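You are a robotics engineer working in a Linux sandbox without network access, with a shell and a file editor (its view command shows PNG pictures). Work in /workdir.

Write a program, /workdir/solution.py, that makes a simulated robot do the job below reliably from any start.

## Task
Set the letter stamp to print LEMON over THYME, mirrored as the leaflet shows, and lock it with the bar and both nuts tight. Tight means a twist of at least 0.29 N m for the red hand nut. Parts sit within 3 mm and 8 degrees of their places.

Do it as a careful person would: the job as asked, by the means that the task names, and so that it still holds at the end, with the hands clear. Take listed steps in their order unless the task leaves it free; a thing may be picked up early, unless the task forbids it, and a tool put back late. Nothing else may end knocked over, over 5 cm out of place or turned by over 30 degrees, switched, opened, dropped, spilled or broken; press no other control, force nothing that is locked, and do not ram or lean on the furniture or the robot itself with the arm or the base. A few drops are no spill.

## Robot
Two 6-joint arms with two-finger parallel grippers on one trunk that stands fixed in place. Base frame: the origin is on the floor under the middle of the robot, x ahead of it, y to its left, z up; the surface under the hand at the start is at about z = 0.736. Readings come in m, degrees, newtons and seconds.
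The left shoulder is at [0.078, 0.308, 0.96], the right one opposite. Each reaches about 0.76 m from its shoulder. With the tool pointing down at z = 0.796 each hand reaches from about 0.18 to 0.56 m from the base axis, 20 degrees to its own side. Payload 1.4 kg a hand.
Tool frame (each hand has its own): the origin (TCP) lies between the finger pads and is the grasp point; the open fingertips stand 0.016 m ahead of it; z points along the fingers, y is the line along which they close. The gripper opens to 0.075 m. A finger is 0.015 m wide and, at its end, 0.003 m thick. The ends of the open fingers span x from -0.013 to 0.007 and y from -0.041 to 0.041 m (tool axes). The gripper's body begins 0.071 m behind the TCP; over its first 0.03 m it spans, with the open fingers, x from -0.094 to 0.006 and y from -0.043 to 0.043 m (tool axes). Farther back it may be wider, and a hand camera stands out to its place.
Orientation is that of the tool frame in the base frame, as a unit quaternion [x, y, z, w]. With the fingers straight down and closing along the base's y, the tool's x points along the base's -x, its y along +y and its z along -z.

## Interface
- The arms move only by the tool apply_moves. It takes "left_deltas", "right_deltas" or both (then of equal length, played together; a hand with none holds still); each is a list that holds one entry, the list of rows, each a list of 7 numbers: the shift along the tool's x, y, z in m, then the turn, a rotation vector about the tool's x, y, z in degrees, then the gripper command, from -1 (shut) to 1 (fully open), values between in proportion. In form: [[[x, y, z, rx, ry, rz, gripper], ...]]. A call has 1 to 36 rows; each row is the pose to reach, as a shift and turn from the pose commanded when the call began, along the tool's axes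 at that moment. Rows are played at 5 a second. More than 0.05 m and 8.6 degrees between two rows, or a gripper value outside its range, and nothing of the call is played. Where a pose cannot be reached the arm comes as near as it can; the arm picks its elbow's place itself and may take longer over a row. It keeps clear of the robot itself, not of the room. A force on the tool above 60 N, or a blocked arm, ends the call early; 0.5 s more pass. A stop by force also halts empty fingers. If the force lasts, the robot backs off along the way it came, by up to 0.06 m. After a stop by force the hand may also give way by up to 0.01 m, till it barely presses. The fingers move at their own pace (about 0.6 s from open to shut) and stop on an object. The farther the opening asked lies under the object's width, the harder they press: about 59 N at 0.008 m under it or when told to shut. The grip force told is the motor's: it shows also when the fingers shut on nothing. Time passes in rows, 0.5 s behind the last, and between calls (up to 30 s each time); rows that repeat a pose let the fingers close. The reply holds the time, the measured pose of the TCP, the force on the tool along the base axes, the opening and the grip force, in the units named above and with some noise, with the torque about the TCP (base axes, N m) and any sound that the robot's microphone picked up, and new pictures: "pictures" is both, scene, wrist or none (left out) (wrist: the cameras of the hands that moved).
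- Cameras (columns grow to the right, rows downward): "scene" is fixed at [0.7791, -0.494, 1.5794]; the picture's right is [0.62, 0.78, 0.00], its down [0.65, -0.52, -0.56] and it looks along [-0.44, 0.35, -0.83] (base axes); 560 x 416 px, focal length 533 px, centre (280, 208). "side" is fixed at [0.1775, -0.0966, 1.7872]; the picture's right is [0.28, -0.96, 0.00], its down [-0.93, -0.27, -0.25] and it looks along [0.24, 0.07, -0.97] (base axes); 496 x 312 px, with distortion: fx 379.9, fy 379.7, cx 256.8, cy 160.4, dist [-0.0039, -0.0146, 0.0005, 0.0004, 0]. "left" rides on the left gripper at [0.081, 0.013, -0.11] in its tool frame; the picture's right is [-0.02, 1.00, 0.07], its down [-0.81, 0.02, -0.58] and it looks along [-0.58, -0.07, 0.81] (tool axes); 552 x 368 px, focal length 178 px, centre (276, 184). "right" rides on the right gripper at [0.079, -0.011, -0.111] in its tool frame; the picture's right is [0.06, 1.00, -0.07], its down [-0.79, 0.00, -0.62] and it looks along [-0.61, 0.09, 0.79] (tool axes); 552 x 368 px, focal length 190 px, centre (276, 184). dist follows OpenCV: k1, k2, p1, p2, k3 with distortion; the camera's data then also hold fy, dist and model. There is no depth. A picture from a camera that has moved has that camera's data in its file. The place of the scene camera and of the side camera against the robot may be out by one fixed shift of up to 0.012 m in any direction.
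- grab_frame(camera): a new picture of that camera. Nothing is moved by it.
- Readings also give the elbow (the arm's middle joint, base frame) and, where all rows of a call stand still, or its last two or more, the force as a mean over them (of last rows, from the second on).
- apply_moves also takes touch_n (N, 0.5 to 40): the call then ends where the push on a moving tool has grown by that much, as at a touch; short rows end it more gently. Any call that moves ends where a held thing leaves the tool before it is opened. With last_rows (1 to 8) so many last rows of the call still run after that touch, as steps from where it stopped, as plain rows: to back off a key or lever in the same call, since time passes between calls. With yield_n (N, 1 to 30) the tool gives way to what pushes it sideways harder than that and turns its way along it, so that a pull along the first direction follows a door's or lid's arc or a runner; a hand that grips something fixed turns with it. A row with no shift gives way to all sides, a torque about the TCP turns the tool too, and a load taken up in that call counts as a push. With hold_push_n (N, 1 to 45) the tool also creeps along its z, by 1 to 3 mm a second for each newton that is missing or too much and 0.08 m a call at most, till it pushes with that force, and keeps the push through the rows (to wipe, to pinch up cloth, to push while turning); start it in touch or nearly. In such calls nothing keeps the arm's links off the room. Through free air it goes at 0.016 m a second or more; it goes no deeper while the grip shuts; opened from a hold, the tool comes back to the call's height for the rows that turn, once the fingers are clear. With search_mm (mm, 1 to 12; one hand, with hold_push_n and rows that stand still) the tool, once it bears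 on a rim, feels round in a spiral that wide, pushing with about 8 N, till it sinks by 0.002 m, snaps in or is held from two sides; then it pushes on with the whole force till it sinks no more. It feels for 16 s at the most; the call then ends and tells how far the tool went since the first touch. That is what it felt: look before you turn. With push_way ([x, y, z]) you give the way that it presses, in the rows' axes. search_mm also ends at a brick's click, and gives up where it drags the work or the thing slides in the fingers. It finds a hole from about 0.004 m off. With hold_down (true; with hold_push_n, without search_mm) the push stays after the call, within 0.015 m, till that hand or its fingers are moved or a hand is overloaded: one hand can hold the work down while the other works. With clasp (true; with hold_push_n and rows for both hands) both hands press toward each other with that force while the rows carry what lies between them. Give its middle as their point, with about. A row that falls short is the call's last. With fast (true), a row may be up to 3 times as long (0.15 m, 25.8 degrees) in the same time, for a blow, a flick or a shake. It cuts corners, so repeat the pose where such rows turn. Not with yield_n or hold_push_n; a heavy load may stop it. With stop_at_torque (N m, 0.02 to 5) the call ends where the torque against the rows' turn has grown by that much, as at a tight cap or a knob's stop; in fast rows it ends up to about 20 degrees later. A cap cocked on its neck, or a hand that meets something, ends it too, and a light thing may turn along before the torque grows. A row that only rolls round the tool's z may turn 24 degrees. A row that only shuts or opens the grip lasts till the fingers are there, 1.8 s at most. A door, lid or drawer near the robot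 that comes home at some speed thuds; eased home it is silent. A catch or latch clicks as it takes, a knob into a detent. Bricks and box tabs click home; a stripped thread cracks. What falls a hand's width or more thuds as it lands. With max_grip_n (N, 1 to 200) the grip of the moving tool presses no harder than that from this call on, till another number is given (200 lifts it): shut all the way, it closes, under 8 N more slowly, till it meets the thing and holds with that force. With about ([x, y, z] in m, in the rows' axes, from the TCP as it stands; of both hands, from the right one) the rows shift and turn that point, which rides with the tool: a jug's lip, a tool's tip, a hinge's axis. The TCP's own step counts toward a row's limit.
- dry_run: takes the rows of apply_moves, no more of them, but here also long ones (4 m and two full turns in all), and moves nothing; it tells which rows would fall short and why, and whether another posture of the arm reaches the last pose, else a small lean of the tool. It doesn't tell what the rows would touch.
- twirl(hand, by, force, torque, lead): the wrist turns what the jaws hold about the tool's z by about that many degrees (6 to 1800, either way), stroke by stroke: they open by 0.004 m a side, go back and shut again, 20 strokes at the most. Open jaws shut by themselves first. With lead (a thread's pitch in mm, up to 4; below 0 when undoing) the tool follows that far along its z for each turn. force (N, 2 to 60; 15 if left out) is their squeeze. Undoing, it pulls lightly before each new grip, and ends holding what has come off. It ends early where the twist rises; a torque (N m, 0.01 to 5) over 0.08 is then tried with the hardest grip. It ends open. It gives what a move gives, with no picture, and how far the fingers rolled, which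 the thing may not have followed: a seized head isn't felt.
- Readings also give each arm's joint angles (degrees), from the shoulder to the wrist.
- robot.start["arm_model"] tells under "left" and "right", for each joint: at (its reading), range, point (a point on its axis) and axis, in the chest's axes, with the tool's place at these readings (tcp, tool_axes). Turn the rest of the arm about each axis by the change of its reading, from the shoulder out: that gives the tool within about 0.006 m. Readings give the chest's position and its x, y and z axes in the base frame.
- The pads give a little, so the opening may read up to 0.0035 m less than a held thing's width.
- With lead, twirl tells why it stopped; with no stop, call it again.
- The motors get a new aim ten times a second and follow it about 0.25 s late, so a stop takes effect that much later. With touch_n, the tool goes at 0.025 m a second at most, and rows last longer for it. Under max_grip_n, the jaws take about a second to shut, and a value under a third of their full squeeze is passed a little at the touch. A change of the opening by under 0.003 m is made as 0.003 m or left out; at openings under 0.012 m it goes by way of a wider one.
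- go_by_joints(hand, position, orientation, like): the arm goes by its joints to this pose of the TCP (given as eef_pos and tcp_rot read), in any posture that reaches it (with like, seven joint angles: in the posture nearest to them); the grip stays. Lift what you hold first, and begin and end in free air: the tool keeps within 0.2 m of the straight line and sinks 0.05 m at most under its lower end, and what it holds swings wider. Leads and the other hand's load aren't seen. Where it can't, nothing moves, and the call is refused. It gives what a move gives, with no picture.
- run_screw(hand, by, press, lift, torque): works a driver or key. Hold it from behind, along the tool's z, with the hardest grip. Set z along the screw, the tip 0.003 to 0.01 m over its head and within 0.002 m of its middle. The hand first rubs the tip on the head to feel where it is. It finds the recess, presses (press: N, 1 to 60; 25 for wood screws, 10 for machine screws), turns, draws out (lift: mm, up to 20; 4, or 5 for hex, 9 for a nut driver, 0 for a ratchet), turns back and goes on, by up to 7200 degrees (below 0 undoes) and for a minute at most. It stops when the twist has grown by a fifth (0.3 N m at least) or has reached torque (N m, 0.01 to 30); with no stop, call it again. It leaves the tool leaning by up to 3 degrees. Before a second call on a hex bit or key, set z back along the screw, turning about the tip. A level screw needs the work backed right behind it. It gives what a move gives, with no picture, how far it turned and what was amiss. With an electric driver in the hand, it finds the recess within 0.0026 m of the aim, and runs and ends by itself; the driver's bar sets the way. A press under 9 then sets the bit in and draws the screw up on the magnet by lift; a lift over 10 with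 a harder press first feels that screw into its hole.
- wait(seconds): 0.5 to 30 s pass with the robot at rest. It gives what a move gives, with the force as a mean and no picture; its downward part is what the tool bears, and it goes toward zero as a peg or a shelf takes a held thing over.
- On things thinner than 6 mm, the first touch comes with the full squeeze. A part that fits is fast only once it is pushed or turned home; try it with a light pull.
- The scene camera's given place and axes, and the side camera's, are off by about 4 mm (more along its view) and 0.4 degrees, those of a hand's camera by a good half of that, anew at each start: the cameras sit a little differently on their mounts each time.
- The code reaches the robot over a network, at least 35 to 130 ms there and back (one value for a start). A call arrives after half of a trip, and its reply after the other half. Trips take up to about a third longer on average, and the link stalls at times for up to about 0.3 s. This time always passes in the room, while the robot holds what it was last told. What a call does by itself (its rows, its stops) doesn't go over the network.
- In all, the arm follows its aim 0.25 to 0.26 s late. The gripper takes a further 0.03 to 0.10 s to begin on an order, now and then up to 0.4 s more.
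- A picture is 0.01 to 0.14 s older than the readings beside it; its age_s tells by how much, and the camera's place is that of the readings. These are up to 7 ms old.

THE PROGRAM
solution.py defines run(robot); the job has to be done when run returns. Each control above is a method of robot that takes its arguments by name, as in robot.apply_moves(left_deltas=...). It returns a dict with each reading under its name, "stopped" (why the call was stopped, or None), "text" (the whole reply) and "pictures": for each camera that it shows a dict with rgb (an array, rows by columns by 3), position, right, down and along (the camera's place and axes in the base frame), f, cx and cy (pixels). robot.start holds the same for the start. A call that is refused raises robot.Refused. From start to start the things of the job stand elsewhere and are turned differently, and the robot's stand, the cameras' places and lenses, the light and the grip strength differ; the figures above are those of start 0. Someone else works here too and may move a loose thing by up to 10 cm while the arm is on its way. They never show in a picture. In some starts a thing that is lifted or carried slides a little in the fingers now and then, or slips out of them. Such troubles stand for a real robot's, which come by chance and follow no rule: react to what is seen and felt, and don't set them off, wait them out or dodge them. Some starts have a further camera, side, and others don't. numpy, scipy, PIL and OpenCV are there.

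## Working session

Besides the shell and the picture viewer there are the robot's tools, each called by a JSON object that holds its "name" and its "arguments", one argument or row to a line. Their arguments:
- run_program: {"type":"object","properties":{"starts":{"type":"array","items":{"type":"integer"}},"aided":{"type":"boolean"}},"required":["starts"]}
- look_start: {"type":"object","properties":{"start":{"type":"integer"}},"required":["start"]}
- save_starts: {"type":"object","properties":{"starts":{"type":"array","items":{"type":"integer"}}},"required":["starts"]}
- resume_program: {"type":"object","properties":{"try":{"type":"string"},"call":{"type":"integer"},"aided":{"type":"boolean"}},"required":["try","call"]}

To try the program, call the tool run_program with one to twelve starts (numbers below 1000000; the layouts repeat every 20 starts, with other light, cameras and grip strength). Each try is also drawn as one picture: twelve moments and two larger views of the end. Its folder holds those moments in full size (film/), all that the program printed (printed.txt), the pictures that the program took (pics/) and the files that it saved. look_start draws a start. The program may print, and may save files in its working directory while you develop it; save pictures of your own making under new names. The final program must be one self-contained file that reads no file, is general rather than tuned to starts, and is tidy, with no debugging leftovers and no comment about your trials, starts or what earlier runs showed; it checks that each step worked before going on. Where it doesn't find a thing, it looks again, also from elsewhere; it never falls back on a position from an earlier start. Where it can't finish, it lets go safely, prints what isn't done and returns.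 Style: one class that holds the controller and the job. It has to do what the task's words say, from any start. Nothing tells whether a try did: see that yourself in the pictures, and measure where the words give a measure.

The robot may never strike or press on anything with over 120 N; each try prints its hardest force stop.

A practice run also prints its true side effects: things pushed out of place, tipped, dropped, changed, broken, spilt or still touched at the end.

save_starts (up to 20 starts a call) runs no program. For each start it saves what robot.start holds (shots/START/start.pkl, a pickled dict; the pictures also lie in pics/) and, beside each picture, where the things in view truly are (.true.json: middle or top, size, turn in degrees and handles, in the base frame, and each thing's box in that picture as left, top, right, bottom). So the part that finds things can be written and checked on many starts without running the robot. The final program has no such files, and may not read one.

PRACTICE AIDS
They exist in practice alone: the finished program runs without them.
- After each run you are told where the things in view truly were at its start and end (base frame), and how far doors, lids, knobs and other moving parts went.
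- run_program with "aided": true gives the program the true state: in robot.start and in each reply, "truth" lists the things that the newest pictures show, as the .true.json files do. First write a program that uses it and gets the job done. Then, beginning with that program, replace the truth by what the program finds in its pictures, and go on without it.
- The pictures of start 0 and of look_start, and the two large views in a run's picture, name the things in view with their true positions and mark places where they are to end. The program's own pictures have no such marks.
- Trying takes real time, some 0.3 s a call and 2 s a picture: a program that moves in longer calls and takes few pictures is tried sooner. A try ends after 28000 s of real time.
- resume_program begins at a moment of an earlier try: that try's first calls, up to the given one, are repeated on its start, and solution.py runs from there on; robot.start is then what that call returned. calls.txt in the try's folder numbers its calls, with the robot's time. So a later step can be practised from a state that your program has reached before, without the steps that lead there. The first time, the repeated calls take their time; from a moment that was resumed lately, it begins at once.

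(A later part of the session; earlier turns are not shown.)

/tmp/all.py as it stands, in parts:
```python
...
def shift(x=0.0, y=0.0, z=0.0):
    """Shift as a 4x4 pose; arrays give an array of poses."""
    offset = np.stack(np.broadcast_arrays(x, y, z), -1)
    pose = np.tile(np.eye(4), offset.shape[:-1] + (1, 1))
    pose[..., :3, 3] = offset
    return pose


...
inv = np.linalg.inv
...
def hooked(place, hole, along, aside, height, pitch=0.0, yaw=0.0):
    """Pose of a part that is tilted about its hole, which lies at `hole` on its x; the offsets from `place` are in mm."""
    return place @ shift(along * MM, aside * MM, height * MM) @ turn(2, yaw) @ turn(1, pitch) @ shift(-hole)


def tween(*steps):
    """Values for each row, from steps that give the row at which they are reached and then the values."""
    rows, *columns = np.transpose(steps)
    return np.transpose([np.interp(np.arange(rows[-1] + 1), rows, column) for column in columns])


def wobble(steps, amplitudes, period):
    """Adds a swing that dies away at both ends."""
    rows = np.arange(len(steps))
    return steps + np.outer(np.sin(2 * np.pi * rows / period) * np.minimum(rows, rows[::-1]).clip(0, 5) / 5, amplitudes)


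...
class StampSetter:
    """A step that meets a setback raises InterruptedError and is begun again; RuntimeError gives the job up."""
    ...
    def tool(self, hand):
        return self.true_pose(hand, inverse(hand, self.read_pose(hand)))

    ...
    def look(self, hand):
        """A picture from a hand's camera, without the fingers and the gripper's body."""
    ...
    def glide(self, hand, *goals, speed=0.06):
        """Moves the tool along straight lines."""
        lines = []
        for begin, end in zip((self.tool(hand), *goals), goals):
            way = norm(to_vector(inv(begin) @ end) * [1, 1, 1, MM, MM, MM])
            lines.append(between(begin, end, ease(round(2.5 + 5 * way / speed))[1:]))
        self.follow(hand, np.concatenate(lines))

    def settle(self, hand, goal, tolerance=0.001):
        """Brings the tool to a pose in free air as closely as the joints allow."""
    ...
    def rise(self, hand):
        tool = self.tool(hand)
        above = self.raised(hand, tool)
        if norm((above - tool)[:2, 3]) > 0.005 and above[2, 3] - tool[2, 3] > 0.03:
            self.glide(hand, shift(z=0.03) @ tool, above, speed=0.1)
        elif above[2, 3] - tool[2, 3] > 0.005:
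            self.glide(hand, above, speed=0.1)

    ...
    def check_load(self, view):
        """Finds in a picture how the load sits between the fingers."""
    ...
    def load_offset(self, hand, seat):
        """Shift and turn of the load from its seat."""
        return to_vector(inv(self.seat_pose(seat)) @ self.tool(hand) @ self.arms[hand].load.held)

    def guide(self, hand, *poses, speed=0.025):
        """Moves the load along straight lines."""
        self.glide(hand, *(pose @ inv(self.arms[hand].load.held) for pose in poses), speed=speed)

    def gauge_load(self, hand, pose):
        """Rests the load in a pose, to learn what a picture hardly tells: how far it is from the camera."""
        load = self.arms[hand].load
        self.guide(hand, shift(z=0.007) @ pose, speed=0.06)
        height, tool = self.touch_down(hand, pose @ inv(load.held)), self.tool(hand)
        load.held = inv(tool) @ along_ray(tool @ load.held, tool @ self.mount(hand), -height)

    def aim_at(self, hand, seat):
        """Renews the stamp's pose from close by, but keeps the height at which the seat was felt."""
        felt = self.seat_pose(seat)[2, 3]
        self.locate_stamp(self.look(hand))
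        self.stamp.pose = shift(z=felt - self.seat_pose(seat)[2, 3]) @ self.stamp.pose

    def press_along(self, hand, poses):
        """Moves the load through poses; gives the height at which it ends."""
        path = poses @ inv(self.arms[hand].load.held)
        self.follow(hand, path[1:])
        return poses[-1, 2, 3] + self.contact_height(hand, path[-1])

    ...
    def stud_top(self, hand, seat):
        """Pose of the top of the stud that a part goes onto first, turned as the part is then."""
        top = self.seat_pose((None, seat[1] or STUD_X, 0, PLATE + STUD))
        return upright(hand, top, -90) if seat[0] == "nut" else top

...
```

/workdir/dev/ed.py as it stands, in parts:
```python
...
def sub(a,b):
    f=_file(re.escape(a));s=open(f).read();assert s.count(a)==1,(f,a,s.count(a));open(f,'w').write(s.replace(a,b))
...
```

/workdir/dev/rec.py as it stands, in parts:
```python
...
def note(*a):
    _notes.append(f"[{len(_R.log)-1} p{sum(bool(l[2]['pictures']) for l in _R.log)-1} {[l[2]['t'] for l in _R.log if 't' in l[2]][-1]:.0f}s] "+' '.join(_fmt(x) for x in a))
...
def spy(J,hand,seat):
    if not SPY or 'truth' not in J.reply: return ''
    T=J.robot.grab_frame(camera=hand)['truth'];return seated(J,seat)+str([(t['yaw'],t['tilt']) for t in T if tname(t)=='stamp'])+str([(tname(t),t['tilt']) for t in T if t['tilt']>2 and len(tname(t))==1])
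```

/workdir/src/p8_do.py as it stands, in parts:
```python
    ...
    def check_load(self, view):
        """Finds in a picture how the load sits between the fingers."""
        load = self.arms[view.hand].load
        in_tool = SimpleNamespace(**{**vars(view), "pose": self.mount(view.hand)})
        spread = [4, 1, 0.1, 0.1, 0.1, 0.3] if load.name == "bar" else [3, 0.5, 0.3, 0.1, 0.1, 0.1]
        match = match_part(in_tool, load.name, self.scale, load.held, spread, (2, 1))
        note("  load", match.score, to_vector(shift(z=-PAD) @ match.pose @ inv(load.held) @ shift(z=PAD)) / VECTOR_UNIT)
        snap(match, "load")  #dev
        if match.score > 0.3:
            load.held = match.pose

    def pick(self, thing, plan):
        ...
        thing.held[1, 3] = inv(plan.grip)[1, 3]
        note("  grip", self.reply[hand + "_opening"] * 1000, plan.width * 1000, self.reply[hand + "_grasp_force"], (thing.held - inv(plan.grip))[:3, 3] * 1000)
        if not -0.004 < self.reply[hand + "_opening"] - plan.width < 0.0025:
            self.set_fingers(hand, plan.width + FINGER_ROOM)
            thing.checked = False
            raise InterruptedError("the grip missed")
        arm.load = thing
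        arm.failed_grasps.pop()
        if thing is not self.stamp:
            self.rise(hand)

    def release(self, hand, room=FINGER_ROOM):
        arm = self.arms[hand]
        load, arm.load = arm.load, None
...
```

```bash
cd /workdir; cat src/p2_shapes.py src/p3_vision.py; cat dev/rec.py; cat dev/mk.sh dev/rs.py dev/nt.sh dev/ed.py
```

```text
# ---------------------------------------------------------------- the parts' shapes

MM = 0.001
PLATE, STUD, POCKET_DEPTH, PITCH, ROW, STUD_X = 32.0, 17.0, 8.0, 16.5, 17.0, 72.0
FOOT, STEM, STEM_SIZE = 8.0, 30.5, (13.6, 15.8)
SIZE = {"block": (13.6, 24.0, 33.0), "nut": (25.2, 25.2, 13.0), "bar": (167.6, 16.2, 8.0),
        "stamp": (180.0, 80.0, PLATE)}
MAT = 4.0
ROWS = {"LEMON": ROW, "THYME": -ROW}
SYMMETRY = {"nut": 60, "bar": 180, "stamp": 180, "O": 180, "N": 180, "H": 180, "?": 180}

# Name and place on the stamp of each part, in the leaflet's order; mirrored, the words run from right to left.
SEATS = ([(letter, (2 - k) * PITCH, y, PLATE - POCKET_DEPTH) for word, y in ROWS.items() for k, letter in enumerate(word)]
         + [("bar", 0.0, 0.0, PLATE)] + [("nut", x, 0.0, PLATE + SIZE["bar"][2]) for x in (STUD_X, -STUD_X)])


def rectangle(length, width, x=0.0, y=0.0):
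    return np.array([(1, 1), (-1, 1), (-1, -1), (1, -1)]) * [length / 2, width / 2] + [x, y]


def circle(radius, x=0.0, count=12):
    angle = np.linspace(0, 2 * np.pi, count, endpoint=False)
    return np.stack([x + radius * np.cos(angle), radius * np.sin(angle)], 1)


# The strokes of each letter as it prints; the type carries their mirror image.
STROKES = {
    "L": [[(-1, 1), (-1, -1), (0.9, -1)]],
    "E": [[(1, 1), (-1, 1), (-1, -1), (1, -1)], [(-1, 0), (0.5, 0)]],
    "M": [[(-1, -1), (-1, 1), (0, -0.3), (1, 1), (1, -1)]],
    "O": [circle(1.0)[np.arange(13) % 12]],
    "N": [[(-1, -1), (-1, 1), (1, -1), (1, 1)]],
    "T": [[(-1, 1), (1, 1)], [(0, 1), (0, -1)]],
    "H": [[(-1, 1), (-1, -1)], [(1, 1), (1, -1)], [(-1, 0), (1, 0)]],
    "Y": [[(-1, 1), (0, -0.1), (1, 1)], [(0, -0.1), (0, -1)]],
    "A": [[(-1, -1), (0, 1), (1, -1)], [(-0.7, -0.4), (0.7, -0.4)]],
    "R": [[(-1, -1), (-1, 1), (0.6, 1), (1, 0.5), (0.6, 0), (-1, 0)], [(0, 0), (1, -1)]],
}
LETTER_SPAN, STROKE_WIDTH, STROKE_END = (4.25, 5.65), 1.9, 0.6


def letter_outlines(letter):
    outlines = []
    for line in STROKES.get(letter, STROKES["O"]):
        points = np.array(line) * LETTER_SPAN * [-1, 1]
            stroke = rectangle(norm(b - a) + 2 * STROKE_END, STROKE_WIDTH)
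            outlines.append(stroke @ turn(2, heading(b - a))[:2, :2].T + (a + b) / 2)
    return outlines


# Colours against the table's, in linear light.
COLOUR = {"cream": (1.0, 1.0, 1.0), "ink": (0.08, 0.06, 0.07), "wood": (0.12, 0.06, 0.05), "steel": (1.0, 1.1, 1.7),
          "brass": (0.9, 0.5, 0.06), "red": (0.8, 0.08, 0.1), "hole": (0.06, 0.04, 0.04), "rim": (0.25, 0.2, 0.2)}

# Least and most that a part's red and blue may be against its green, as logarithms.
TINT = {"block": [(-0.35, -0.95), (0.65, 0.25)], "nut": [(1.1, -3), (5, 2)], "bar": [(-0.2, -4), (1.3, -0.7)],
        "stamp": [(-1, -1), (1, 1)]}


def layers_of(name):
    """A part as layers from the bottom up: outlines, lower and upper height, material."""
    length, width, height = SIZE[kind_of(name)]
    if name == "stamp":
        pockets = [rectangle(14.6, 25.0, k * PITCH, y) for k in range(-2, 3) for y in ROWS.values()]
        plate, floor = [rectangle(172.0, 72.0)], PLATE - POCKET_DEPTH
        return [([rectangle(length, width)], 0, floor, "wood"), (plate, floor, PLATE, "rim"),
                (plate, PLATE, PLATE, "steel"), (pockets, PLATE, PLATE, "hole")]
    if name == "bar":
        outline = rectangle(length - 8, width - 8).repeat(3, 0) + circle(4.2) @ turn(2, -15)[:2, :2]
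        return [([outline], 0, height, "brass"), ([circle(3.5, x) for x in (-STUD_X, STUD_X)], height, height, "hole")]
    if name == "nut":
        lobes = circle(12.75 - 1.25 * np.cos(np.arange(36) * np.pi / 3), count=36)
        return [([circle(8.0)], 0, 3, "red"), ([lobes], 3, height, "red"), ([circle(3.5)], height, height, "hole")]
    return [([rectangle(length, width)], 0, FOOT, "cream"), ([rectangle(*STEM_SIZE)], FOOT, STEM, "cream"),
            (letter_outlines(name), STEM, height, "ink")]


def kind_of(name):
    """Blocks are named by their letter, or "?" while it is unread; other parts by their kind."""
    return name if name in SIZE else "block"


def build_shape(layers, scale):
    """Flat faces of a stack of layers; faces of one material that look the same way share a shade."""
    faces, shades = [], {}
    for outlines, low, high, material in layers:
        for outline in outlines if high > low else ():
            for a, b in zip(outline, np.roll(outline, -1, 0)):
                normal = np.array([b[1] - a[1], a[0] - b[0], 0]) / norm(b - a)
                way = "top" if material == "ink" else round(heading(normal) / 90) % 4
                faces.append(([(*a, low), (*b, low), (*b, high), (*a, high)], normal, (material, way), (low + high) / 2))
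        for outline in outlines:
            faces.append(([(*p, high) for p in outline], (0, 0, 1), (material, "top"), (low + high) / 2))
            if low == 0:
                faces.append(([(*p, low) for p in outline], (0, 0, -1), (material, "bottom"), high / 2))
    corners, normals, keys, levels = zip(*faces)
    shade = np.array([shades.setdefault(key, len(shades)) for key in keys])
    points, first = np.concatenate(corners) * scale * MM, np.cumsum([0] + [len(c) for c in corners])
    colours = np.array([np.multiply(COLOUR[material], 1.0 if way == "top" else 0.55) for material, way in shades])
    return SimpleNamespace(points=points, first=first, normals=np.array(normals, float), shade=shade, colours=colours,
                           offsets=(points[first[:-1]] * normals).sum(1), levels=np.array(levels) * scale * MM)


@lru_cache(maxsize=None)
def shape_of(name, scale, fitted=()):
    """Shape of a part, with the parts (name, x, y, z) that have been fitted to it."""
    stack = {}
    for part, x, y, z in ((name, 0, 0, 0),) + fitted:
        for outlines, low, high, material in layers_of(part):
            low, high = (max(h + z, PLATE) if z else h for h in (low, high))
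            stack.setdefault((low, high, material), []).extend(outline + [x, y] for outline in outlines)
    return build_shape([(outlines, *key) for key, outlines in stack.items()], scale)


def finger_corners(side, opening):
    """Corners of one wedge-shaped finger in the tool frame."""
    sections = [(16, -5, 6, 3), (0, -19, 7, 6), (-67, -70, 15, 28)]
    return np.array([(x * MM, side * (opening / 2 + y * MM), z * MM)
                     for z, back, front, thick in sections for x in (back, front) for y in (0, thick)])


# ---------------------------------------------------------------- pictures

LINEAR_LIGHT = ((np.arange(256) / 255) ** 2.2).astype(np.float32)


def blur(image, sigma):
    return cv2.GaussianBlur(image, (0, 0), sigma).reshape(image.shape)


def disc(radius):
    return cv2.getStructuringElement(cv2.MORPH_ELLIPSE, (2 * radius + 1,) * 2)


def masked_blur(image, mask, sigma, elsewhere=None):
    """Local mean of a colour image over the pixels of the mask alone."""
    weight = mask.astype(np.float32)[..., None]
    return (blur(image * weight, sigma) + 0.01 * (image if elsewhere is None else elsewhere)) / (blur(weight, sigma) + 0.01)


def fill_in(image, mask, sigma):
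    """The colours under the mask, carried out over the whole image."""
    overall = image[mask].mean(0) if mask.any() else image.mean((0, 1))
    return masked_blur(image, mask, sigma, masked_blur(image, mask, 3 * sigma, overall))


def correlation(a, b):
    if len(a) < 8:
        return 0.0
    a, b = a - a.mean(), b - b.mean()
    return float(a @ b / (norm(a) * norm(b) + 1e-9))


def camera_pose(picture):
    u, _, v = np.linalg.svd(np.array([picture["right"], picture["down"], picture["along"]]).T)
    pose = shift(*picture["position"])
    pose[:3, :3] = u @ v
    return pose


def make_view(picture, pose):
    """A picture in linear light, with its lens, its pose and the mask of what is not hidden."""
    lens = np.array([[picture["f"], 0, picture["cx"] - 0.5], [0, picture["f"], picture["cy"] - 0.5], [0, 0, 1]])
    light = blur(LINEAR_LIGHT[np.asarray(picture["rgb"])], 0.7)
    return SimpleNamespace(light=light, lens=lens, pose=pose, clear=np.ones(light.shape[:2], np.uint8))


def shrink(view, factor):
    if factor == 1:
        return view
    light = blur(view.light, 0.75 * factor)[::factor, ::factor]
    clear = cv2.erode(view.clear, disc(factor))[::factor, ::factor]
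    return SimpleNamespace(light=light, clear=clear, pose=view.pose, lens=view.lens / [[factor], [factor], [1]])


def project(lens, points):
    """Pixels of points that are given in the camera's frame."""
    return (points / np.maximum(points[..., 2:], 0.005))[..., :2] * lens[0, 0] + lens[:2, 2]


def hide(view, corners):
    """Takes a convex body out of a view's mask."""
    hull = cv2.convexHull(np.round(project(view.lens, apply(inv(view.pose), corners))).astype(np.int32))
    cv2.fillConvexPoly(view.clear, hull, 0)
    cv2.polylines(view.clear, [hull], True, 0, 3)


def render(shape, pose, lens, size, fine):
    """Number of the face (from 1) at each pixel, on a grid `fine` times finer; pose is in the camera's frame."""
    eye = inv(pose)[:3, 3]
    corners = np.round(((project(lens, apply(pose, shape.points)) + 0.5) * fine - 0.5) * 16).astype(np.int32)
    image = np.zeros((size[1] * fine, size[0] * fine), np.uint16)
    order = np.argsort(-abs(shape.levels - eye[2]), kind="stable")
    for k in order[(shape.normals @ eye > shape.offsets)[order]]:
        cv2.fillPoly(image, [corners[shape.first[k]:shape.first[k + 1]]], int(k) + 1, shift=4)
    return image


def compare(view, shape, pose, softness):
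    """Renders a shape at a pose and compares it with the picture; None where too little of it is in view.

    The background is carried in from around the shape, and each shade gets the colour that suits the picture
    best. `slopes` tells how the rendering changes as the shape moves, bright areas bleed and edges soften.
    """
    pose = inv(view.pose) @ pose
    points = apply(pose, shape.points)
    corners = project(view.lens, points)
    low = np.maximum(corners.min(0).astype(int) - 8, 0)
    high = np.minimum(corners.max(0).astype(int) + 9, view.clear.shape[::-1])
    if (high - low).min() < 14 or points[:, 2].min() < 0.02:
        return None
    size, window = tuple((high - low).tolist()), np.s_[low[1]:high[1], low[0]:high[0]]
    light, clear, lens = view.light[window], view.clear[window] > 0, view.lens.copy()
    lens[:2, 2] -= low
    fine = 7 if size[0] * size[1] < 10000 else 5
    faces = render(shape, pose, lens, size, fine)
    shades = np.append(0, shape.shade + 1).astype(np.uint8).take(faces)
    cover = np.dstack([cv2.resize(cv2.inRange(shades, k, k), size, interpolation=cv2.INTER_AREA)
                       for k in range(len(shape.colours) + 1)])
    near = cv2.dilate((cover[..., 0] < 200).astype(np.uint8), disc(2)) > 0
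    used = near & clear
    if used.sum() < 40:
        return None

    cover = blur(cover.astype(np.float32) / 255, softness**0.5)
    behind = fill_in(light, clear & ~near, 1.5)
    gain = 1 / (np.maximum(masked_blur(light, clear, 3.0).mean(2, keepdims=True), 0.3 * light[used].mean()) + 0.003)
    known, largest = cover[..., :1] * behind, 1 + cover[..., 1:].sum((0, 1)).argmax()
    pure = cv2.erode(((cover[..., largest] > 0.9) & clear).astype(np.uint8), disc(1)) > 0
    if pure.sum() > 150:
        known = known + cover[..., [largest]] * (fill_in(light, pure, 3.0) - light[pure].mean(0))
    share, rest = (cover[..., 1:] * gain)[used], ((light - known) * gain)[used]
    ridge = 0.01 * gain.mean()**2
    colours = np.linalg.solve(share.T @ share + ridge * np.eye(share.shape[1]), share.T @ rest + ridge * light[used].mean(0))
    dark = shape.colours.max(1) < 0.3
    body = np.average(colours[~dark], 0, share.sum(0)[~dark] + 1e-6).clip(0.001)
    colours[dark] = np.minimum(colours[dark], 0.35 * body.max())
    model = known + cover[..., 1:] @ np.maximum(colours, 0).astype(np.float32)
    error, contrast = (((image - masked_blur(image, used, 2.0)) * gain)[used] for image in (light - model, light - behind))

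    face = faces[fine // 2::fine, fine // 2::fine].astype(int) - 1
    rays = np.dstack([*np.meshgrid(*map(np.arange, size)), np.ones(face.shape)]) @ inv(lens).T
    facing = np.minimum((rays * (shape.normals @ pose[:3, :3].T)[face]).sum(2), -1e-6)
    depth = np.where(face >= 0, (shape.offsets - shape.normals @ inv(pose)[:3, 3])[face] / facing, np.inf)
    depth = cv2.erode(depth.clip(points[:, 2].min(), points[:, 2].max()), disc(2))[used][:, None, None]
    rays = rays[used][:, None]
    across, down = ((cv2.Scharr(model, -1, *way, scale=1 / 32) * gain)[used] for way in ((1, 0), (0, 1)))
    push = np.dstack([-across, -down, across * rays[..., 0] + down * rays[..., 1]]) * lens[0, 0] / depth
    twist = np.cross(rays * depth - pose[:3, 3], push)
    slopes = np.dstack([push @ view.pose[:3, :3].T * MM, np.radians(twist @ view.pose[:3, :3].T),
                        np.hypot(across, down), (cv2.Laplacian(model, -1) * gain)[used]])
    marks = used & (cover[..., 1:][..., dark].sum(2) > 0.05) & (cover[..., 0] < 0.15)
    detail = correlation(light[marks].sum(1), model[marks].sum(1))
    compare.debug = (light, model, used)  #dev
    return SimpleNamespace(error=error, contrast=contrast, slopes=slopes.reshape(-1, 8), seen=used.sum() / near.sum(),
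                           detail=detail, tint=np.log(body[::2] / body[1]))


def fit(view, shape, guess, spread, stages=(1,), steps=7):
    """Moves a shape until its rendering matches the picture, which is first shrunk by each factor of `stages`.

    `spread` is how far the guess may be off, in mm and degrees along the axes of the view's frame. The result
    holds the pose, the share of the local contrast that it explains, and how firmly the picture fixes the pose.
    """
    result = SimpleNamespace(pose=guess, score=0.0, firmness=np.zeros((6, 6)), seen=0.0, detail=0.0, tint=np.zeros(2))
    prior, moved = np.diag(np.append(1 / np.square(spread), [0, 0])), np.zeros(8)
    for factor in stages:
        small, softness = shrink(view, factor), 0.9
        for _ in range(steps * factor):
            match = compare(small, shape, result.pose, softness)
            if match is None:
                result.score = 0.0
                break
            misfit = (match.error**2).mean(1)
            weight = np.repeat(1 / (1 + misfit / (8 * misfit.mean() + 1e-9)), 3) / (30 * misfit.mean() + 1e-4)
            normal = match.slopes.T @ (match.slopes * weight[:, None]) + np.diag([0] * 6 + [10, 10])
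            step = np.linalg.solve(normal + prior, match.slopes.T @ (match.error.ravel() * weight) - prior @ moved)
            moved += step
            softness = np.clip(softness + 2 * step[7], 0.45, 1.6)
            result.pose = (shift(*guess[:3, 3]) @ from_vector(moved[:6] * [MM, MM, MM, 1, 1, 1])
                           @ shift(*-guess[:3, 3]) @ guess)
            unexplained = match.error.ravel() - match.slopes[:, 6:] @ step[6:].clip(-0.25, 0.25)
            result.score = max(0.0, 1 - (unexplained**2).sum() / ((match.contrast**2).sum() + 1e-9))
            result.firmness = normal[:6, :6] - normal[:6, 6:] @ inv(normal[6:, 6:]) @ normal[6:, :6]
            result.seen, result.detail, result.tint = match.seen, match.detail, match.tint
            result.debug = compare.debug  #dev
            if step[:6] @ result.firmness @ step[:6] < 0.1 / factor:
                break
    return result


def plan_view(view, centre, reach, cell):
    """The picture laid on the level plane through `centre`: colours, mask and the place of each cell."""
    steps = np.arange(-round(reach / cell), round(reach / cell) + 1) * cell
    places = np.dstack(np.meshgrid(steps, -steps) + (np.zeros((len(steps),) * 2),)) + centre
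    pixels = project(view.lens, apply(inv(view.pose), places)).astype(np.float32)
    light = cv2.remap(view.light, pixels, None, cv2.INTER_LINEAR, borderMode=cv2.BORDER_REPLICATE)
    return light + 0.002, cv2.remap(view.clear, pixels, None, cv2.INTER_NEAREST) > 0, places


def plan_sketch(shape, pose, centre, eye, count, cell):
    """What plan_view would show of a shape on the bare table, seen from `eye`."""
    offset = (eye - centre) / cell
    lens = np.array([[offset[2], 0, count + offset[0]], [0, offset[2], count - offset[1]], [0, 0, 1]])
    size = (2 * count + 1,) * 2
    faces = render(shape, inv(shift(*eye) @ turn(0, 180)) @ pose, lens, size, 4)
    colours = np.vstack([(0.9, 0.9, 0.9), shape.colours[shape.shade]]).astype(np.float32)
    return blur(cv2.resize(colours.take(faces, 0), size, interpolation=cv2.INTER_AREA), 0.9)


def peaks(scores, least, radius, count):
    rows, columns = np.nonzero((scores > least) & (scores == cv2.dilate(scores, disc(radius))))
    return sorted(zip(rows, columns), key=lambda at: -scores[at])[:count]


def seek(view, shape, poses, height, reach, cell, count=1):
    """Rough poses: each of `poses` is slid over the level plane at `height`, by up to `reach`."""
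    def features(light, clear):
        tone = np.log(light) @ np.float32([[0, 1, 0], [0.6, -1, -1], [0, 0, 1]])
        return (tone - masked_blur(tone, clear, 4.0)) * clear[..., None]

    centre = np.array([*poses[0][:2, 3], height])
    half = int(norm(shape.points[:, :2], axis=1).max() / cell) + 7
    light, clear, places = plan_view(view, centre, reach + half * cell, cell)
    image, scores = features(light, clear), []
    for pose in poses:
        sketch = plan_sketch(shape, pose, centre, view.pose[:3, 3], half, cell)
        pattern = features(sketch, np.ones(sketch.shape[:2], bool))
        covered = cv2.dilate((abs(sketch - 0.9).max(2) > 0.05).astype(np.float32), disc(4))
        energy = cv2.matchTemplate((image**2).sum(2) + 0.02, covered, cv2.TM_CCORR)
        scores.append(cv2.matchTemplate(image, pattern, cv2.TM_CCORR) / np.sqrt(energy) / norm(pattern))
    best, scores = np.argmax(scores, 0), np.max(scores, 0)
    return [(scores[at], shift(*places[half:, half:][at] - centre) @ poses[best[at]]) for at in peaks(scores, 0.25, 5, count)]


@lru_cache(maxsize=None)
def letter_patterns():
    """Every letter at every turn, as seen from straight above."""
    keys = list(product(STROKES, range(0, 360, 12)))
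    top = np.array([0, 0, SIZE["block"][2] * MM])
    patterns = np.sqrt([plan_sketch(shape_of(letter, 1.0), turn(2, yaw), top, top * 100, 8, MM).mean(2)[disc(8) > 0]
                        for letter, yaw in keys])
    patterns -= patterns.mean(1, keepdims=True)
    return keys, patterns / norm(patterns, axis=1, keepdims=True)


def seek_letters(view, centre, reach, scale):
    """For each spot round `centre` (on the table) that looks like an upright block, its likeliest letters and poses."""
    rise = np.array([0, 0, (STEM + 1) * scale * MM])
    light, clear, places = plan_view(view, centre + rise, reach + 0.01, scale * MM)
    grey = np.sqrt(light.mean(2))
    strokes = blur(1 - grey / cv2.morphologyEx(grey, cv2.MORPH_CLOSE, disc(5)), 3.0)
    sight = places - view.pose[:3, 3]
    steep = norm(sight[..., :2], axis=2) < -1.6 * sight[..., 2]
    inside = cv2.erode(clear.astype(np.uint8), disc(8), borderValue=0) > 0
    rows, columns = np.nonzero((strokes > 0.035) & steep & inside)
    windows = np.lib.stride_tricks.sliding_window_view(grey, (17, 17))[rows - 8, columns - 8][:, disc(8) > 0]
    windows = windows - windows.mean(1, keepdims=True)
    keys, patterns = letter_patterns()
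    match = (windows / (norm(windows, axis=1, keepdims=True) + 1e-6)) @ patterns.T
    scores, index = np.zeros(grey.shape, np.float32), np.zeros(grey.shape, int)
    scores[rows, columns], index[rows, columns] = match.max(1), np.arange(len(rows))
    spots = []
    for row, column in peaks(scores, 0.6, 8, 25):
        around = np.s_[row - 3:row + 4, column - 3:column + 4]
        local = match[index[around].ravel()] * (scores[around].reshape(-1, 1) > 0)
        by_turn = local.max(0).reshape(len(STROKES), -1)
        by_turn = (by_turn * (by_turn >= ndimage.maximum_filter1d(by_turn, 5, mode="wrap"))).ravel()
        spots.append([(keys[k][0], shift(*places[around].reshape(-1, 3)[local[:, k].argmax()] - rise) @ turn(2, keys[k][1]))
                      for k in np.argsort(-by_turn)[:4] if by_turn[k] > by_turn.max() - 0.15])
    return spots


def lying_poses(centre, scale):
    """A block that has fallen on either of its sides at `centre`, at every turn."""
    length, width, height = np.multiply(SIZE["block"], scale * MM)
    sides = [shift(-height / 2, 0, length / 2) @ turn(1, 90), shift(0, height / 2, 0.55 * width) @ turn(0, 100)]
    return [shift(*centre) @ turn(2, np.arange(0, 360, 15)) @ side for side in sides]


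def sight(view, kind, centre, reach, scale, doubt=0.1):
    """All upright blocks, lying blocks ("?"), nuts or bars that a picture shows within `reach` of a point under them.

    `doubt` is how many degrees the camera's tilt may be off.
    """
    def guesses(poses, height, cell):
        found = seek(view, shape_of(kind, scale), poses, centre[2] + height * scale * MM, reach, cell, 4)
        return [[(kind, pose)] for likeness, pose in found if likeness > 0.5]

    if kind == "block":
        spots = seek_letters(view, centre, reach, scale)
    elif kind == "?":
        spots = [spot for poses in lying_poses(centre, scale) for spot in guesses(poses, SIZE["block"][0], 0.0015)]
    else:
        step, cell = (15, 0.0015) if kind == "nut" else (5, 0.003)
        spots = guesses(shift(*centre) @ turn(2, np.arange(0, SYMMETRY[kind], step)), SIZE[kind][2], cell)
    sightings, spread = [], (6, 6, 2 * doubt, doubt, doubt, 10)
    for spot in spots:
        matches = []
        for name, pose in spot:
            matches.append(match_part(view, name, scale, pose, spread, (3, 1) if kind == "bar" else (1,)))
            if matches[0].quality < 0.35:
                break
        sightings.append(max(matches, key=lambda match: match.quality))
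    return [sighting for sighting in sightings if sighting.quality > 0.5]


def match_part(view, name, scale, guess, spread, stages=(1,), fitted=()):
    """A sighting: the fit of a named part, with its pose in the camera's frame and its quality from 0 to 1."""
    match = fit(view, shape_of(name, scale, fitted), guess, spread, stages)
    least, most = TINT[kind_of(name)]
    quality = match.score * (match.detail if name in STROKES or name == "bar" else 0.9)
    quality *= ((match.tint > least) & (match.tint < most)).all()
    return SimpleNamespace(name=name, view=view, scale=scale, local=inv(view.pose) @ match.pose, quality=quality, **vars(match))


def mosaic(views, centre, cell, measure):
    """Median over the views of a measure that is taken on the logarithm of their plan views, and the cells' places."""
    plans = []
    for view in views:
        light, clear, places = plan_view(view, centre, 0.5, cell)
        ahead, values = apply(inv(view.pose), places), np.atleast_3d(measure(np.log(light)))
        clear = (cv2.erode(clear.astype(np.uint8), disc(2)) > 0) & (norm(ahead, axis=2) < 0.48) & (ahead[..., 2] > 0.05)
        plans.append(np.ma.masked_array(values, np.broadcast_to(~clear[..., None], values.shape)))
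    return np.ma.median(np.ma.stack(plans), 0).filled(0).squeeze(), places


def standing_out(tone):
    """How much each cell differs from its surroundings; straight edges don't count."""
    levels = (255 + 40 * tone).clip(0, 255).astype(np.uint8)
    return blur(cv2.absdiff(levels, cv2.medianBlur(levels, 15)).max(2) / 40, 1.0).clip(0, 1)


# ---- development recorder
import pickle as _pk, traceback as _tb, time as _time, zlib as _zl
_run=run
class _Rec:
    def __init__(s,r): s.r=r;s.start=r.start;s.Refused=r.Refused;s.log=[];s.add('start',{},r.start)
    def add(s,n,kw,o):
        o=dict(o);o['pictures']={c:dict(p,rgb=_zl.crc32(np.ascontiguousarray(p['rgb']).tobytes())) for c,p in (o.get('pictures') or {}).items()};s.log.append((n,kw,o))
    def __getattr__(s,n):
        def f(**kw):
            o=getattr(s.r,n)(**kw);s.add(n,kw,o);return o
        return f
_notes=[]
def note(*a):
    _notes.append(f"[{len(_R.log)-1} p{sum(bool(l[2]['pictures']) for l in _R.log)-1} {[l[2]['t'] for l in _R.log if 't' in l[2]][-1]:.0f}s] "+' '.join(_fmt(x) for x in a))
def run(robot):
    global _R
    _R=_Rec(robot);t0=_time.process_time()
    try: _run(_R)
    except Exception: _notes.append(_tb.format_exc());print(_notes[-1][-120:])
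    finally:
        note('cpu',_time.process_time()-t0)
        _pk.dump(_R.log,open('log.pkl','wb'));open('notes.txt','w').write('\n'.join(_notes)+'\n')
def tname(t):
    n=t['name'];return 'stamp' if 'stamp block' in n else 'nut' if 'nut' in n else 'bar' if 'bar' in n else n[7].upper() if 'block' in n else 'mat'
def versus(J,th,back=None):
    c=J.middle_of(th);L=[l[2]['truth'] for l in _R.log if l[2].get('truth') and l[2]['pictures']];T=sum(L[-1:] if th.checked else L,[])
    T=[t for t in T if tname(t)!='mat']
    if not T: return ''
    t=min(T,key=lambda t:norm(c[:2]-t['centre'][:2]));e=(c-t['centre'])*1000
    if norm(e[:2])>25: return '(FALSE)'
    return '('+('' if tname(t)==th.name else '!'+tname(t)+' ')+f"{e[0]:.0f},{e[1]:.0f},{e[2]:.0f};{wrap(heading(th.pose[:,0])-t['yaw'],SYMMETRY.get(th.name,360)):.0f}"+(f";T{t['tilt']}" if t['tilt'] else '')+')'
_snaps=[]
def snap(m,tag):
    if hasattr(m,'debug'):
        _snaps.append((len(_R.log)-1,f'{tag} {m.name} {m.score:.2f}',m.debug[0].astype(np.float16),m.debug[1].astype(np.float16)));_pk.dump(_snaps[-1],open('snaps.pkl','ab'))
def keep(J):
    note('keep');_pk.dump((len(_R.log)-1,{k:v for k,v in vars(J).items() if k not in('robot','reply','views')}),open('states.pkl','ab'))
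    open('notes.txt','w').write('\n'.join(_notes)+'\n')
def restore(J):
    if '_STATE' not in globals(): return False
    import base64;vars(J).update(_pk.loads(_zl.decompress(base64.b64decode(_STATE))));[vars(a).setdefault("failed_grasps",[]) for a in J.arms.values()];return True
def seated(J,seat):
    T=[l[2]['truth'] for l in _R.log if l[2].get('truth')][-1:];T=sum(T,[]);S=[t for t in T if tname(t)=='stamp']
    if not S: return ''
    s=S[0];y=heading(J.stamp.pose[:,0]);P=shift(*s['centre'][:2],s['foot_top_z'][0])@turn(2,y+wrap(s['yaw']-y,180))@shift(*np.multiply(seat[1:],s['size'][0]/180))
    C=[(apply(inv(P),t['centre'])*1000-[0,0,J.size_of(seat[0])[2]*500],wrap(t['yaw']-heading(P[:,0])),t['tilt']) for t in T if tname(t)==seat[0]]
    if not C: return 'unseen'
    e,y,t=min(C,key=lambda c:norm(c[0]));return f'true {e.round(1).tolist()} yaw {y:.0f} tilt {t}'
def _fmt(x,n=2):
    if isinstance(x,(float,np.floating)): return f'{round(float(x),n):g}'
    if isinstance(x,(list,tuple,np.ndarray)) and np.ndim(np.array(x,object)): return '['+' '.join(_fmt(y,1 if isinstance(y,(float,np.floating)) and abs(y)>1 else 2) for y in x)+']'
    return str(x)
SPY=True
def spy(J,hand,seat):
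    if not SPY or 'truth' not in J.reply: return ''
    T=J.robot.grab_frame(camera=hand)['truth'];return seated(J,seat)+str([(t['yaw'],t['tilt']) for t in T if tname(t)=='stamp'])+str([(tname(t),t['tilt']) for t in T if t['tilt']>2 and len(tname(t))==1])
#!/bin/sh
cd /workdir; cat src/p*.py "$@" dev/rec.py > solution.py; python -m py_compile solution.py && wc -l solution.py
# rs.py run call [extra files]: builds solution.py with the state kept at that call
import sys,pickle,zlib,base64,os
d=f'/workdir/runs/{sys.argv[1]}';F=open(d+'/states.pkl','rb');S=[]
try:
    while 1:S.append(pickle.load(F))
except EOFError:pass
off=int(open(d+'/calls.txt').read().strip().split('\n')[-1].split()[0])-len(pickle.load(open(d+'/log.pkl','rb')))+1
c,s=[(c,s) for c,s in S if c<=int(sys.argv[2])][-1];print([c for c,s in S],'state',c,'RESUME CALL',c+off)
open('/tmp/state.py','w').write('\n_STATE='+repr(base64.b64encode(zlib.compress(pickle.dumps(s))))+'\n')
os.system('sh /workdir/dev/mk.sh /tmp/state.py '+' '.join(sys.argv[3:]))
#!/bin/sh
# nt.sh run [grep -E pattern] : short notes
grep -E -e "${2:-.}" /workdir/runs/$1/notes.txt | grep -v -e settle -e keep | sed 's/^\[\([0-9]*\) \(p[0-9]*\) [0-9]*s\] */\1 \2 /' | cut -c1-${3:-200}
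import re,glob
def _file(pat):
    F=[f for f in sorted(glob.glob('/workdir/src/p*.py')) if re.search(pat,open(f).read(),re.M)];assert len(F)==1,(pat,F);return F[0]
def sub(a,b):
    f=_file(re.escape(a));s=open(f).read();assert s.count(a)==1,(f,a,s.count(a));open(f,'w').write(s.replace(a,b))
def method(name,new):
    f=_file(r'^    def '+name+r'\(');s=open(f).read();m=re.search(r'^    def '+name+r'\(.*?(?=\n+    def |\n+    # ---|\n+def |\n+class |\n*\Z)',s,re.S|re.M)
    a,b=s[:m.start()],s[m.end():]
    open(f,'w').write(a+new.strip('\n')+b if new.strip() else a.rstrip('\n')+b)
def function(name,new):
    f=_file(r'^def '+name+r'\(');s=open(f).read();m=re.search(r'^def '+name+r'\(.*?(?=\n+[^\s]|\n*\Z)',s,re.S|re.M)
    a,b=s[:m.start()],s[m.end():]
    open(f,'w').write(a+new.strip('\n')+b if new.strip() else a.rstrip('\n')+b)
```

```bash
cd /workdir; cat > dev/x_nut.py <<'E'

def _start_nut(self, hand, seat, attempt):
    load=self.arms[hand].load; rng=np.random.default_rng(1)
    self.gauge_load(hand, hooked(self.stud_top(hand, seat), 0, 5.5, 0, 0))
    self.guide(hand, hooked(self.stud_top(hand, seat), 0, 5.5, 0, 6))
    W=lambda s,ax,ay,px=7,py=9: wobble(wobble(s,[ax,0,0,0,0],px),[0,ay,0,0,0],py)
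    S={'level':W(tween((0,0,0,3,0,0),(3,0,0,1.5,0,0),(60,0,0,-3.5,0,0),(72,0,0,-7,0,0)),3,3),
       'tilt':W(tween((0,1,0,3,10,0),(3,1,0,1.5,10,0),(50,0,0,-3.5,10,0),(64,0,0,-5,0,0),(72,0,0,-7,0,0)),3,3),
       'tap':tween((0,0,0,3,0,0),(6,0,0,-7,0,0)),
       'sweep':W(tween((0,3,0,3,12,0),(3,3,0,0.5,12,0),(20,-5,0,-3,12,0),(30,-2,0,-5,0,0),(36,0,0,-7,0,0)),0,2)}
    for k in range(28):
        name=list(S)[k%4]
        self.guide(hand, hooked(self.stud_top(hand, seat), 0, 0, 0, 6), speed=0.04)
        self.aim_at(hand, seat)
        top=self.stud_top(hand, seat)
        path=hooked(top,0,*S[name].T)
        self.settle(hand, path[0] @ inv(load.held), 0.0015)
        a=spy(self,hand,seat); mine=self.load_offset(hand,seat)[:3]*1000
        depth=top[2,3]-self.press_along(hand,path)
        note("TRIAL",name,"mine",mine,a[:26],"depth",depth*1000,self.reply[hand+"_ft_force"][2],spy(self,hand,seat))
        self.glide(hand, shift(z=0.008)@self.tool(hand))
    raise RuntimeError("done")
StampSetter.start_nut=_start_nut
E
python - <<'E'
exec(open('/workdir/dev/ed.py').read())
sub('''        if thing is not self.stamp:
            self.rise(hand)

''','''        if thing is not self.stamp:
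            self.rise(hand)
            self.check_load(self.look(hand))

''')
sub('''        if match.score > 0.3:
            load.held = match.pose''','''        if match.score > (0.75 if load.name == "nut" else 0.3):
            load.held = match.pose''')
E
ls runs | tail -4; python dev/rs.py 026_start0 43 dev/x_nut.py 2>&1 | tail -3
```

```text
023_start0
024_start0
025_start0
026_start0
1767 solution.py
[2, 44, 115, 184, 252, 322] state 2 RESUME CALL 537
```

```bash
cd /workdir; python dev/rs.py 026_start0 44 dev/x_nut.py 2>&1 | tail -1
```

```text
[2, 44, 115, 184, 252, 322] state 44 RESUME CALL 579
```

{"name": "resume_program", "arguments": {
  "try": "026_start0",
  "call": 579,
  "aided": true
}}

```text
start 0: the program ran to its end; ended at 1439 s after 238 calls; force stops 0; side effects: ls nut1 is still touched; picture: runs/027_start0/film.png
truly, at the start (base frame, m): letter stamp block middle [0.448, -0.168, 0.759], turned 13.0 degrees; letter l block middle [0.328, -0.05, 0.752], turned 63.0 degrees; letter e block middle [0.446, 0.005, 0.752], turned -38.0 degrees; letter m block middle [0.471, -0.073, 0.752], turned 161.0 degrees; letter o block middle [0.52, -0.031, 0.752], turned 110.0 degrees; letter n block middle [0.423, 0.264, 0.756], turned 131.0 degrees; letter t block middle [0.41, -0.036, 0.752], turned -160.0 degrees; letter h block middle [0.328, 0.016, 0.752], turned -36.0 degrees; letter y block middle [0.556, 0.106, 0.752], turned -44.0 degrees; letter m block middle [0.509, -0.432, 0.752], turned -114.0 degrees; letter e block middle [0.339, -0.328, 0.752], turned 88.0 degrees; brass lock bar middle [0.266, -0.101, 0.74], turned -86.0 degrees; red hand nut middle [0.418, 0.339, 0.742], turned 141.0 degrees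; red hand nut middle [0.277, -0.267, 0.742], turned 25.0 degrees; short type mat middle [0.446, -0.315, 0.738], turned -90.0 degrees; letter r block middle [0.48, 0.185, 0.756], turned -88.0 degrees
truly, at the end (base frame, m): letter stamp block middle [0.344, -0.174, 0.759], turned -27.0 degrees; letter l block middle [0.379, -0.174, 0.774], turned -26.0 degrees; letter e block middle [0.365, -0.167, 0.774], turned -28.0 degrees; letter m block middle [0.35, -0.16, 0.774], turned -27.0 degrees; letter o block middle [0.337, -0.153, 0.774], turned 154.0 degrees; letter n block middle [0.323, -0.146, 0.774], turned 153.0 degrees; letter t block middle [0.364, -0.201, 0.774], turned -26.0 degrees; letter h block middle [0.35, -0.195, 0.774], turned 154.0 degrees; letter y block middle [0.337, -0.188, 0.774], turned -27.0 degrees; letter m block middle [0.323, -0.181, 0.774], turned -27.0 degrees; letter e block middle [0.309, -0.174, 0.774], turned -27.0 degrees; brass lock bar middle [0.344, -0.174, 0.77], turned 154.0 degrees; red hand nut middle [0.418, 0.339, 0.742], turned 141.0 degrees; red hand nut middle [0.4, -0.205, 0.791], turned 137.0 degrees; short type mat middle [0.446, -0.326, 0.738], turned -84.0 degrees; letter a block middle [0.41, 0.135, 0.756], turned -95.0 degrees
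~^^^^^^^^^^^^^^^^^^^^^
  File "solution.py", line 1708, in _start_nut
    raise RuntimeError("done")
RuntimeError: done
```

```bash
cd /workdir; sh dev/nt.sh 027_start0 "TRIAL|load|grip|touch" 190
```

```text
4 p2 plan nut right cost 0 take 0 grip 15 slack 0 tilt 0 direct
11 p4 touch 1.01 pressed 6.01 [1.7 -1 23.2]
13 p4 grip 22.4 23.27 59.1 [-1 0 1]
15 p5 load 0.88 [0.62 -0.37 0.16 -0 -0 -0.01]
17 p6 load 0.76 [-1.2 0.18 -0 -0 -0 0]
19 p6 touch 1.97 pressed 6.97 [2.1 3.6 14.6]
27 p9 TRIAL level mine [-0.86 0.45 11.2] true [-1.1, -1.3, 11.9] ya depth 2.38 5.1 true [-0.6, -0.0, 5.9] yaw 166 tilt 0[(-25.0, 0)][]
37 p12 TRIAL tilt mine [0.93 0.51 11.3] true [0.8, 1.7, 10.9] yaw  depth 2.61 3.7 true [0.3, -0.8, 5.9] yaw 165 tilt 0[(-24.0, 0)][]
45 p15 TRIAL tap mine [0.66 0.83 11.8] true [1.3, 1.9, 11.9] yaw  depth 3.58 7 true [-0.1, 0.1, 5.9] yaw 165 tilt 0[(-24.0, 0)][]
52 p18 TRIAL sweep mine [1.4 2.3 11] true [2.6, 1.4, 11.9] yaw  depth 0.48 13.1 true [1.2, 0.8, 8.9] yaw 166 tilt 2[(-25.0, 0)][]
60 p21 TRIAL level mine [-0.1 1.3 11.6] true [0.3, 0.4, 12.9] yaw  depth 2.72 1.8 true [0.7, -0.5, 5.9] yaw 166 tilt 0[(-25.0, 0)][]
70 p24 TRIAL tilt mine [-0.06 0.31 9.8] true [1.2, 0.8, 9.9] yaw 1 depth 3.59 0.9 true [0.3, 0.4, 5.9] yaw 165 tilt 0[(-25.0, 0)][]
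77 p27 TRIAL tap mine [0.1 0.72 12] true [0.8, 0.6, 13.9] yaw  depth 4.01 5 true [0.3, 0.4, 5.9] yaw 165 tilt 0[(-25.0, 0)][]
84 p30 TRIAL sweep mine [1.8 3.1 11] true [2.2, 3.5, 11.9] yaw  depth 1.12 12.5 true [3.0, -0.6, 8.9] yaw 165 tilt 2[(-25.0, 0)][]
92 p33 TRIAL level mine [0.59 -0.06 11.7] true [1.6, -0.1, 12.9] yaw depth 3.84 4.7 true [0.3, 0.4, 5.9] yaw 165 tilt 0[(-25.0, 0)][]
100 p36 TRIAL tilt mine [-0.27 0.13 10.8] true [1.6, -0.1, 11.9] yaw depth 0.35 8.6 true [2.5, 2.8, 8.9] yaw 167 tilt 2[(-27.0, 0)][]
107 p39 TRIAL tap mine [0.29 0.48 11.7] true [0.7, -0.4, 12.9] yaw depth 1.3 14 true [1.2, -1.3, 8.9] yaw 166 tilt 1[(-27.0, 0)][]
114 p42 TRIAL sweep mine [1.4 3.1 11.2] true [3.8, 2.3, 12.9] yaw  depth 1.14 10.3 true [3.4, -0.0, 8.9] yaw 167 tilt 2[(-28.0, 0)][]
122 p45 TRIAL level mine [0.26 0.07 12.6] true [1.2, -0.1, 12.9] yaw depth 3.58 1.6 true [0.7, 0.8, 5.9] yaw 167 tilt 0[(-28.0, 0)][]
130 p48 TRIAL tilt mine [0.43 1.3 11.1] true [2.0, 2.6, 12.9] yaw  depth 0.47 9.6 true [1.6, 1.3, 8.9] yaw 167 tilt 2[(-28.0, 0)][]
137 p51 TRIAL tap mine [0.47 0.13 12.3] true [0.7, 0.8, 13.9] yaw  depth 4.23 6.3 true [-1.0, -0.1, 5.9] yaw 167 tilt 0[(-28.0, 0)][]
144 p54 TRIAL sweep mine [1.2 2.6 10.6] true [2.9, 3.1, 11.9] yaw  depth 1.13 12.2 true [1.7, -1.0, 8.9] yaw 167 tilt 1[(-28.0, 0)][]
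152 p57 TRIAL level mine [0.22 0.31 12.3] true [0.3, -0.6, 13.9] yaw depth 4.07 3.5 true [0.3, -0.6, 5.9] yaw 166 tilt 0[(-28.0, 0)][]
160 p60 TRIAL tilt mine [0.18 1.3 11.5] true [0.7, 0.8, 12.9] yaw  depth 4.33 0.1 true [-0.2, 0.3, 5.9] yaw 166 tilt 0[(-28.0, 0)][]
167 p63 TRIAL tap mine [0.16 -0.01 12.2] true [-0.2, 0.3, 13.9] yaw depth 5.08 5.4 true [-0.2, 0.3, 5.9] yaw 166 tilt 0[(-28.0, 0)][]
174 p66 TRIAL sweep mine [1.4 1.9 10.8] true [3.4, 2.2, 12.9] yaw  depth 5.43 5.8 true [-0.2, 0.3, 5.9] yaw 165 tilt 0[(-28.0, 0)][]
182 p69 TRIAL level mine [-0.59 0.8 11.4] true [-0.6, -1.0, 12.9] ya depth 1.61 6.4 true [1.3, -2.3, 8.9] yaw 165 tilt 1[(-28.0, 0)][]
192 p72 TRIAL tilt mine [-0.48 -1.4 11.5] true [0.3, -0.6, 13.9] yaw depth 5.2 0.7 true [-0.6, 0.1, 5.9] yaw 165 tilt 0[(-27.0, 0)][]
200 p75 TRIAL tap mine [-0.99 -0.88 10.6] true [-1.0, -1.3, 12.9] ya depth 5.77 5.4 true [-0.6, 0.1, 5.9] yaw 165 tilt 0[(-27.0, 0)][]
207 p78 TRIAL sweep mine [1.7 2.9 10.8] true [3.0, 1.9, 13.9] yaw  depth 3.07 10.1 true [-0.6, -2.2, 8.9] yaw 164 tilt 2[(-27.0, 0)][]
215 p81 TRIAL level mine [0.31 -0.44 11.4] true [1.2, -1.3, 13.9] yaw depth 4.86 2 true [0.3, 0.5, 5.9] yaw 164 tilt 0[(-27.0, 0)][]
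223 p84 TRIAL tilt mine [0.18 1.6 11.2] true [1.6, 0.1, 13.9] yaw  depth 5.42 -0.4 true [-0.2, 0.2, 5.9] yaw 163 tilt 0[(-26.0, 0)][]
230 p87 TRIAL tap mine [1.1 -0.11 11.9] true [2.1, 0.2, 14.9] yaw  depth 2.63 11.1 true [2.1, 0.2, 8.9] yaw 163 tilt 1[(-26.0, 0)][]
237 p90 TRIAL sweep mine [1.4 1.5 11.5] true [3.4, 2.0, 14.9] yaw  depth 6.38 6.5 true [0.3, 0.5, 5.9] yaw 164 tilt 0[(-27.0, 0)][]
```

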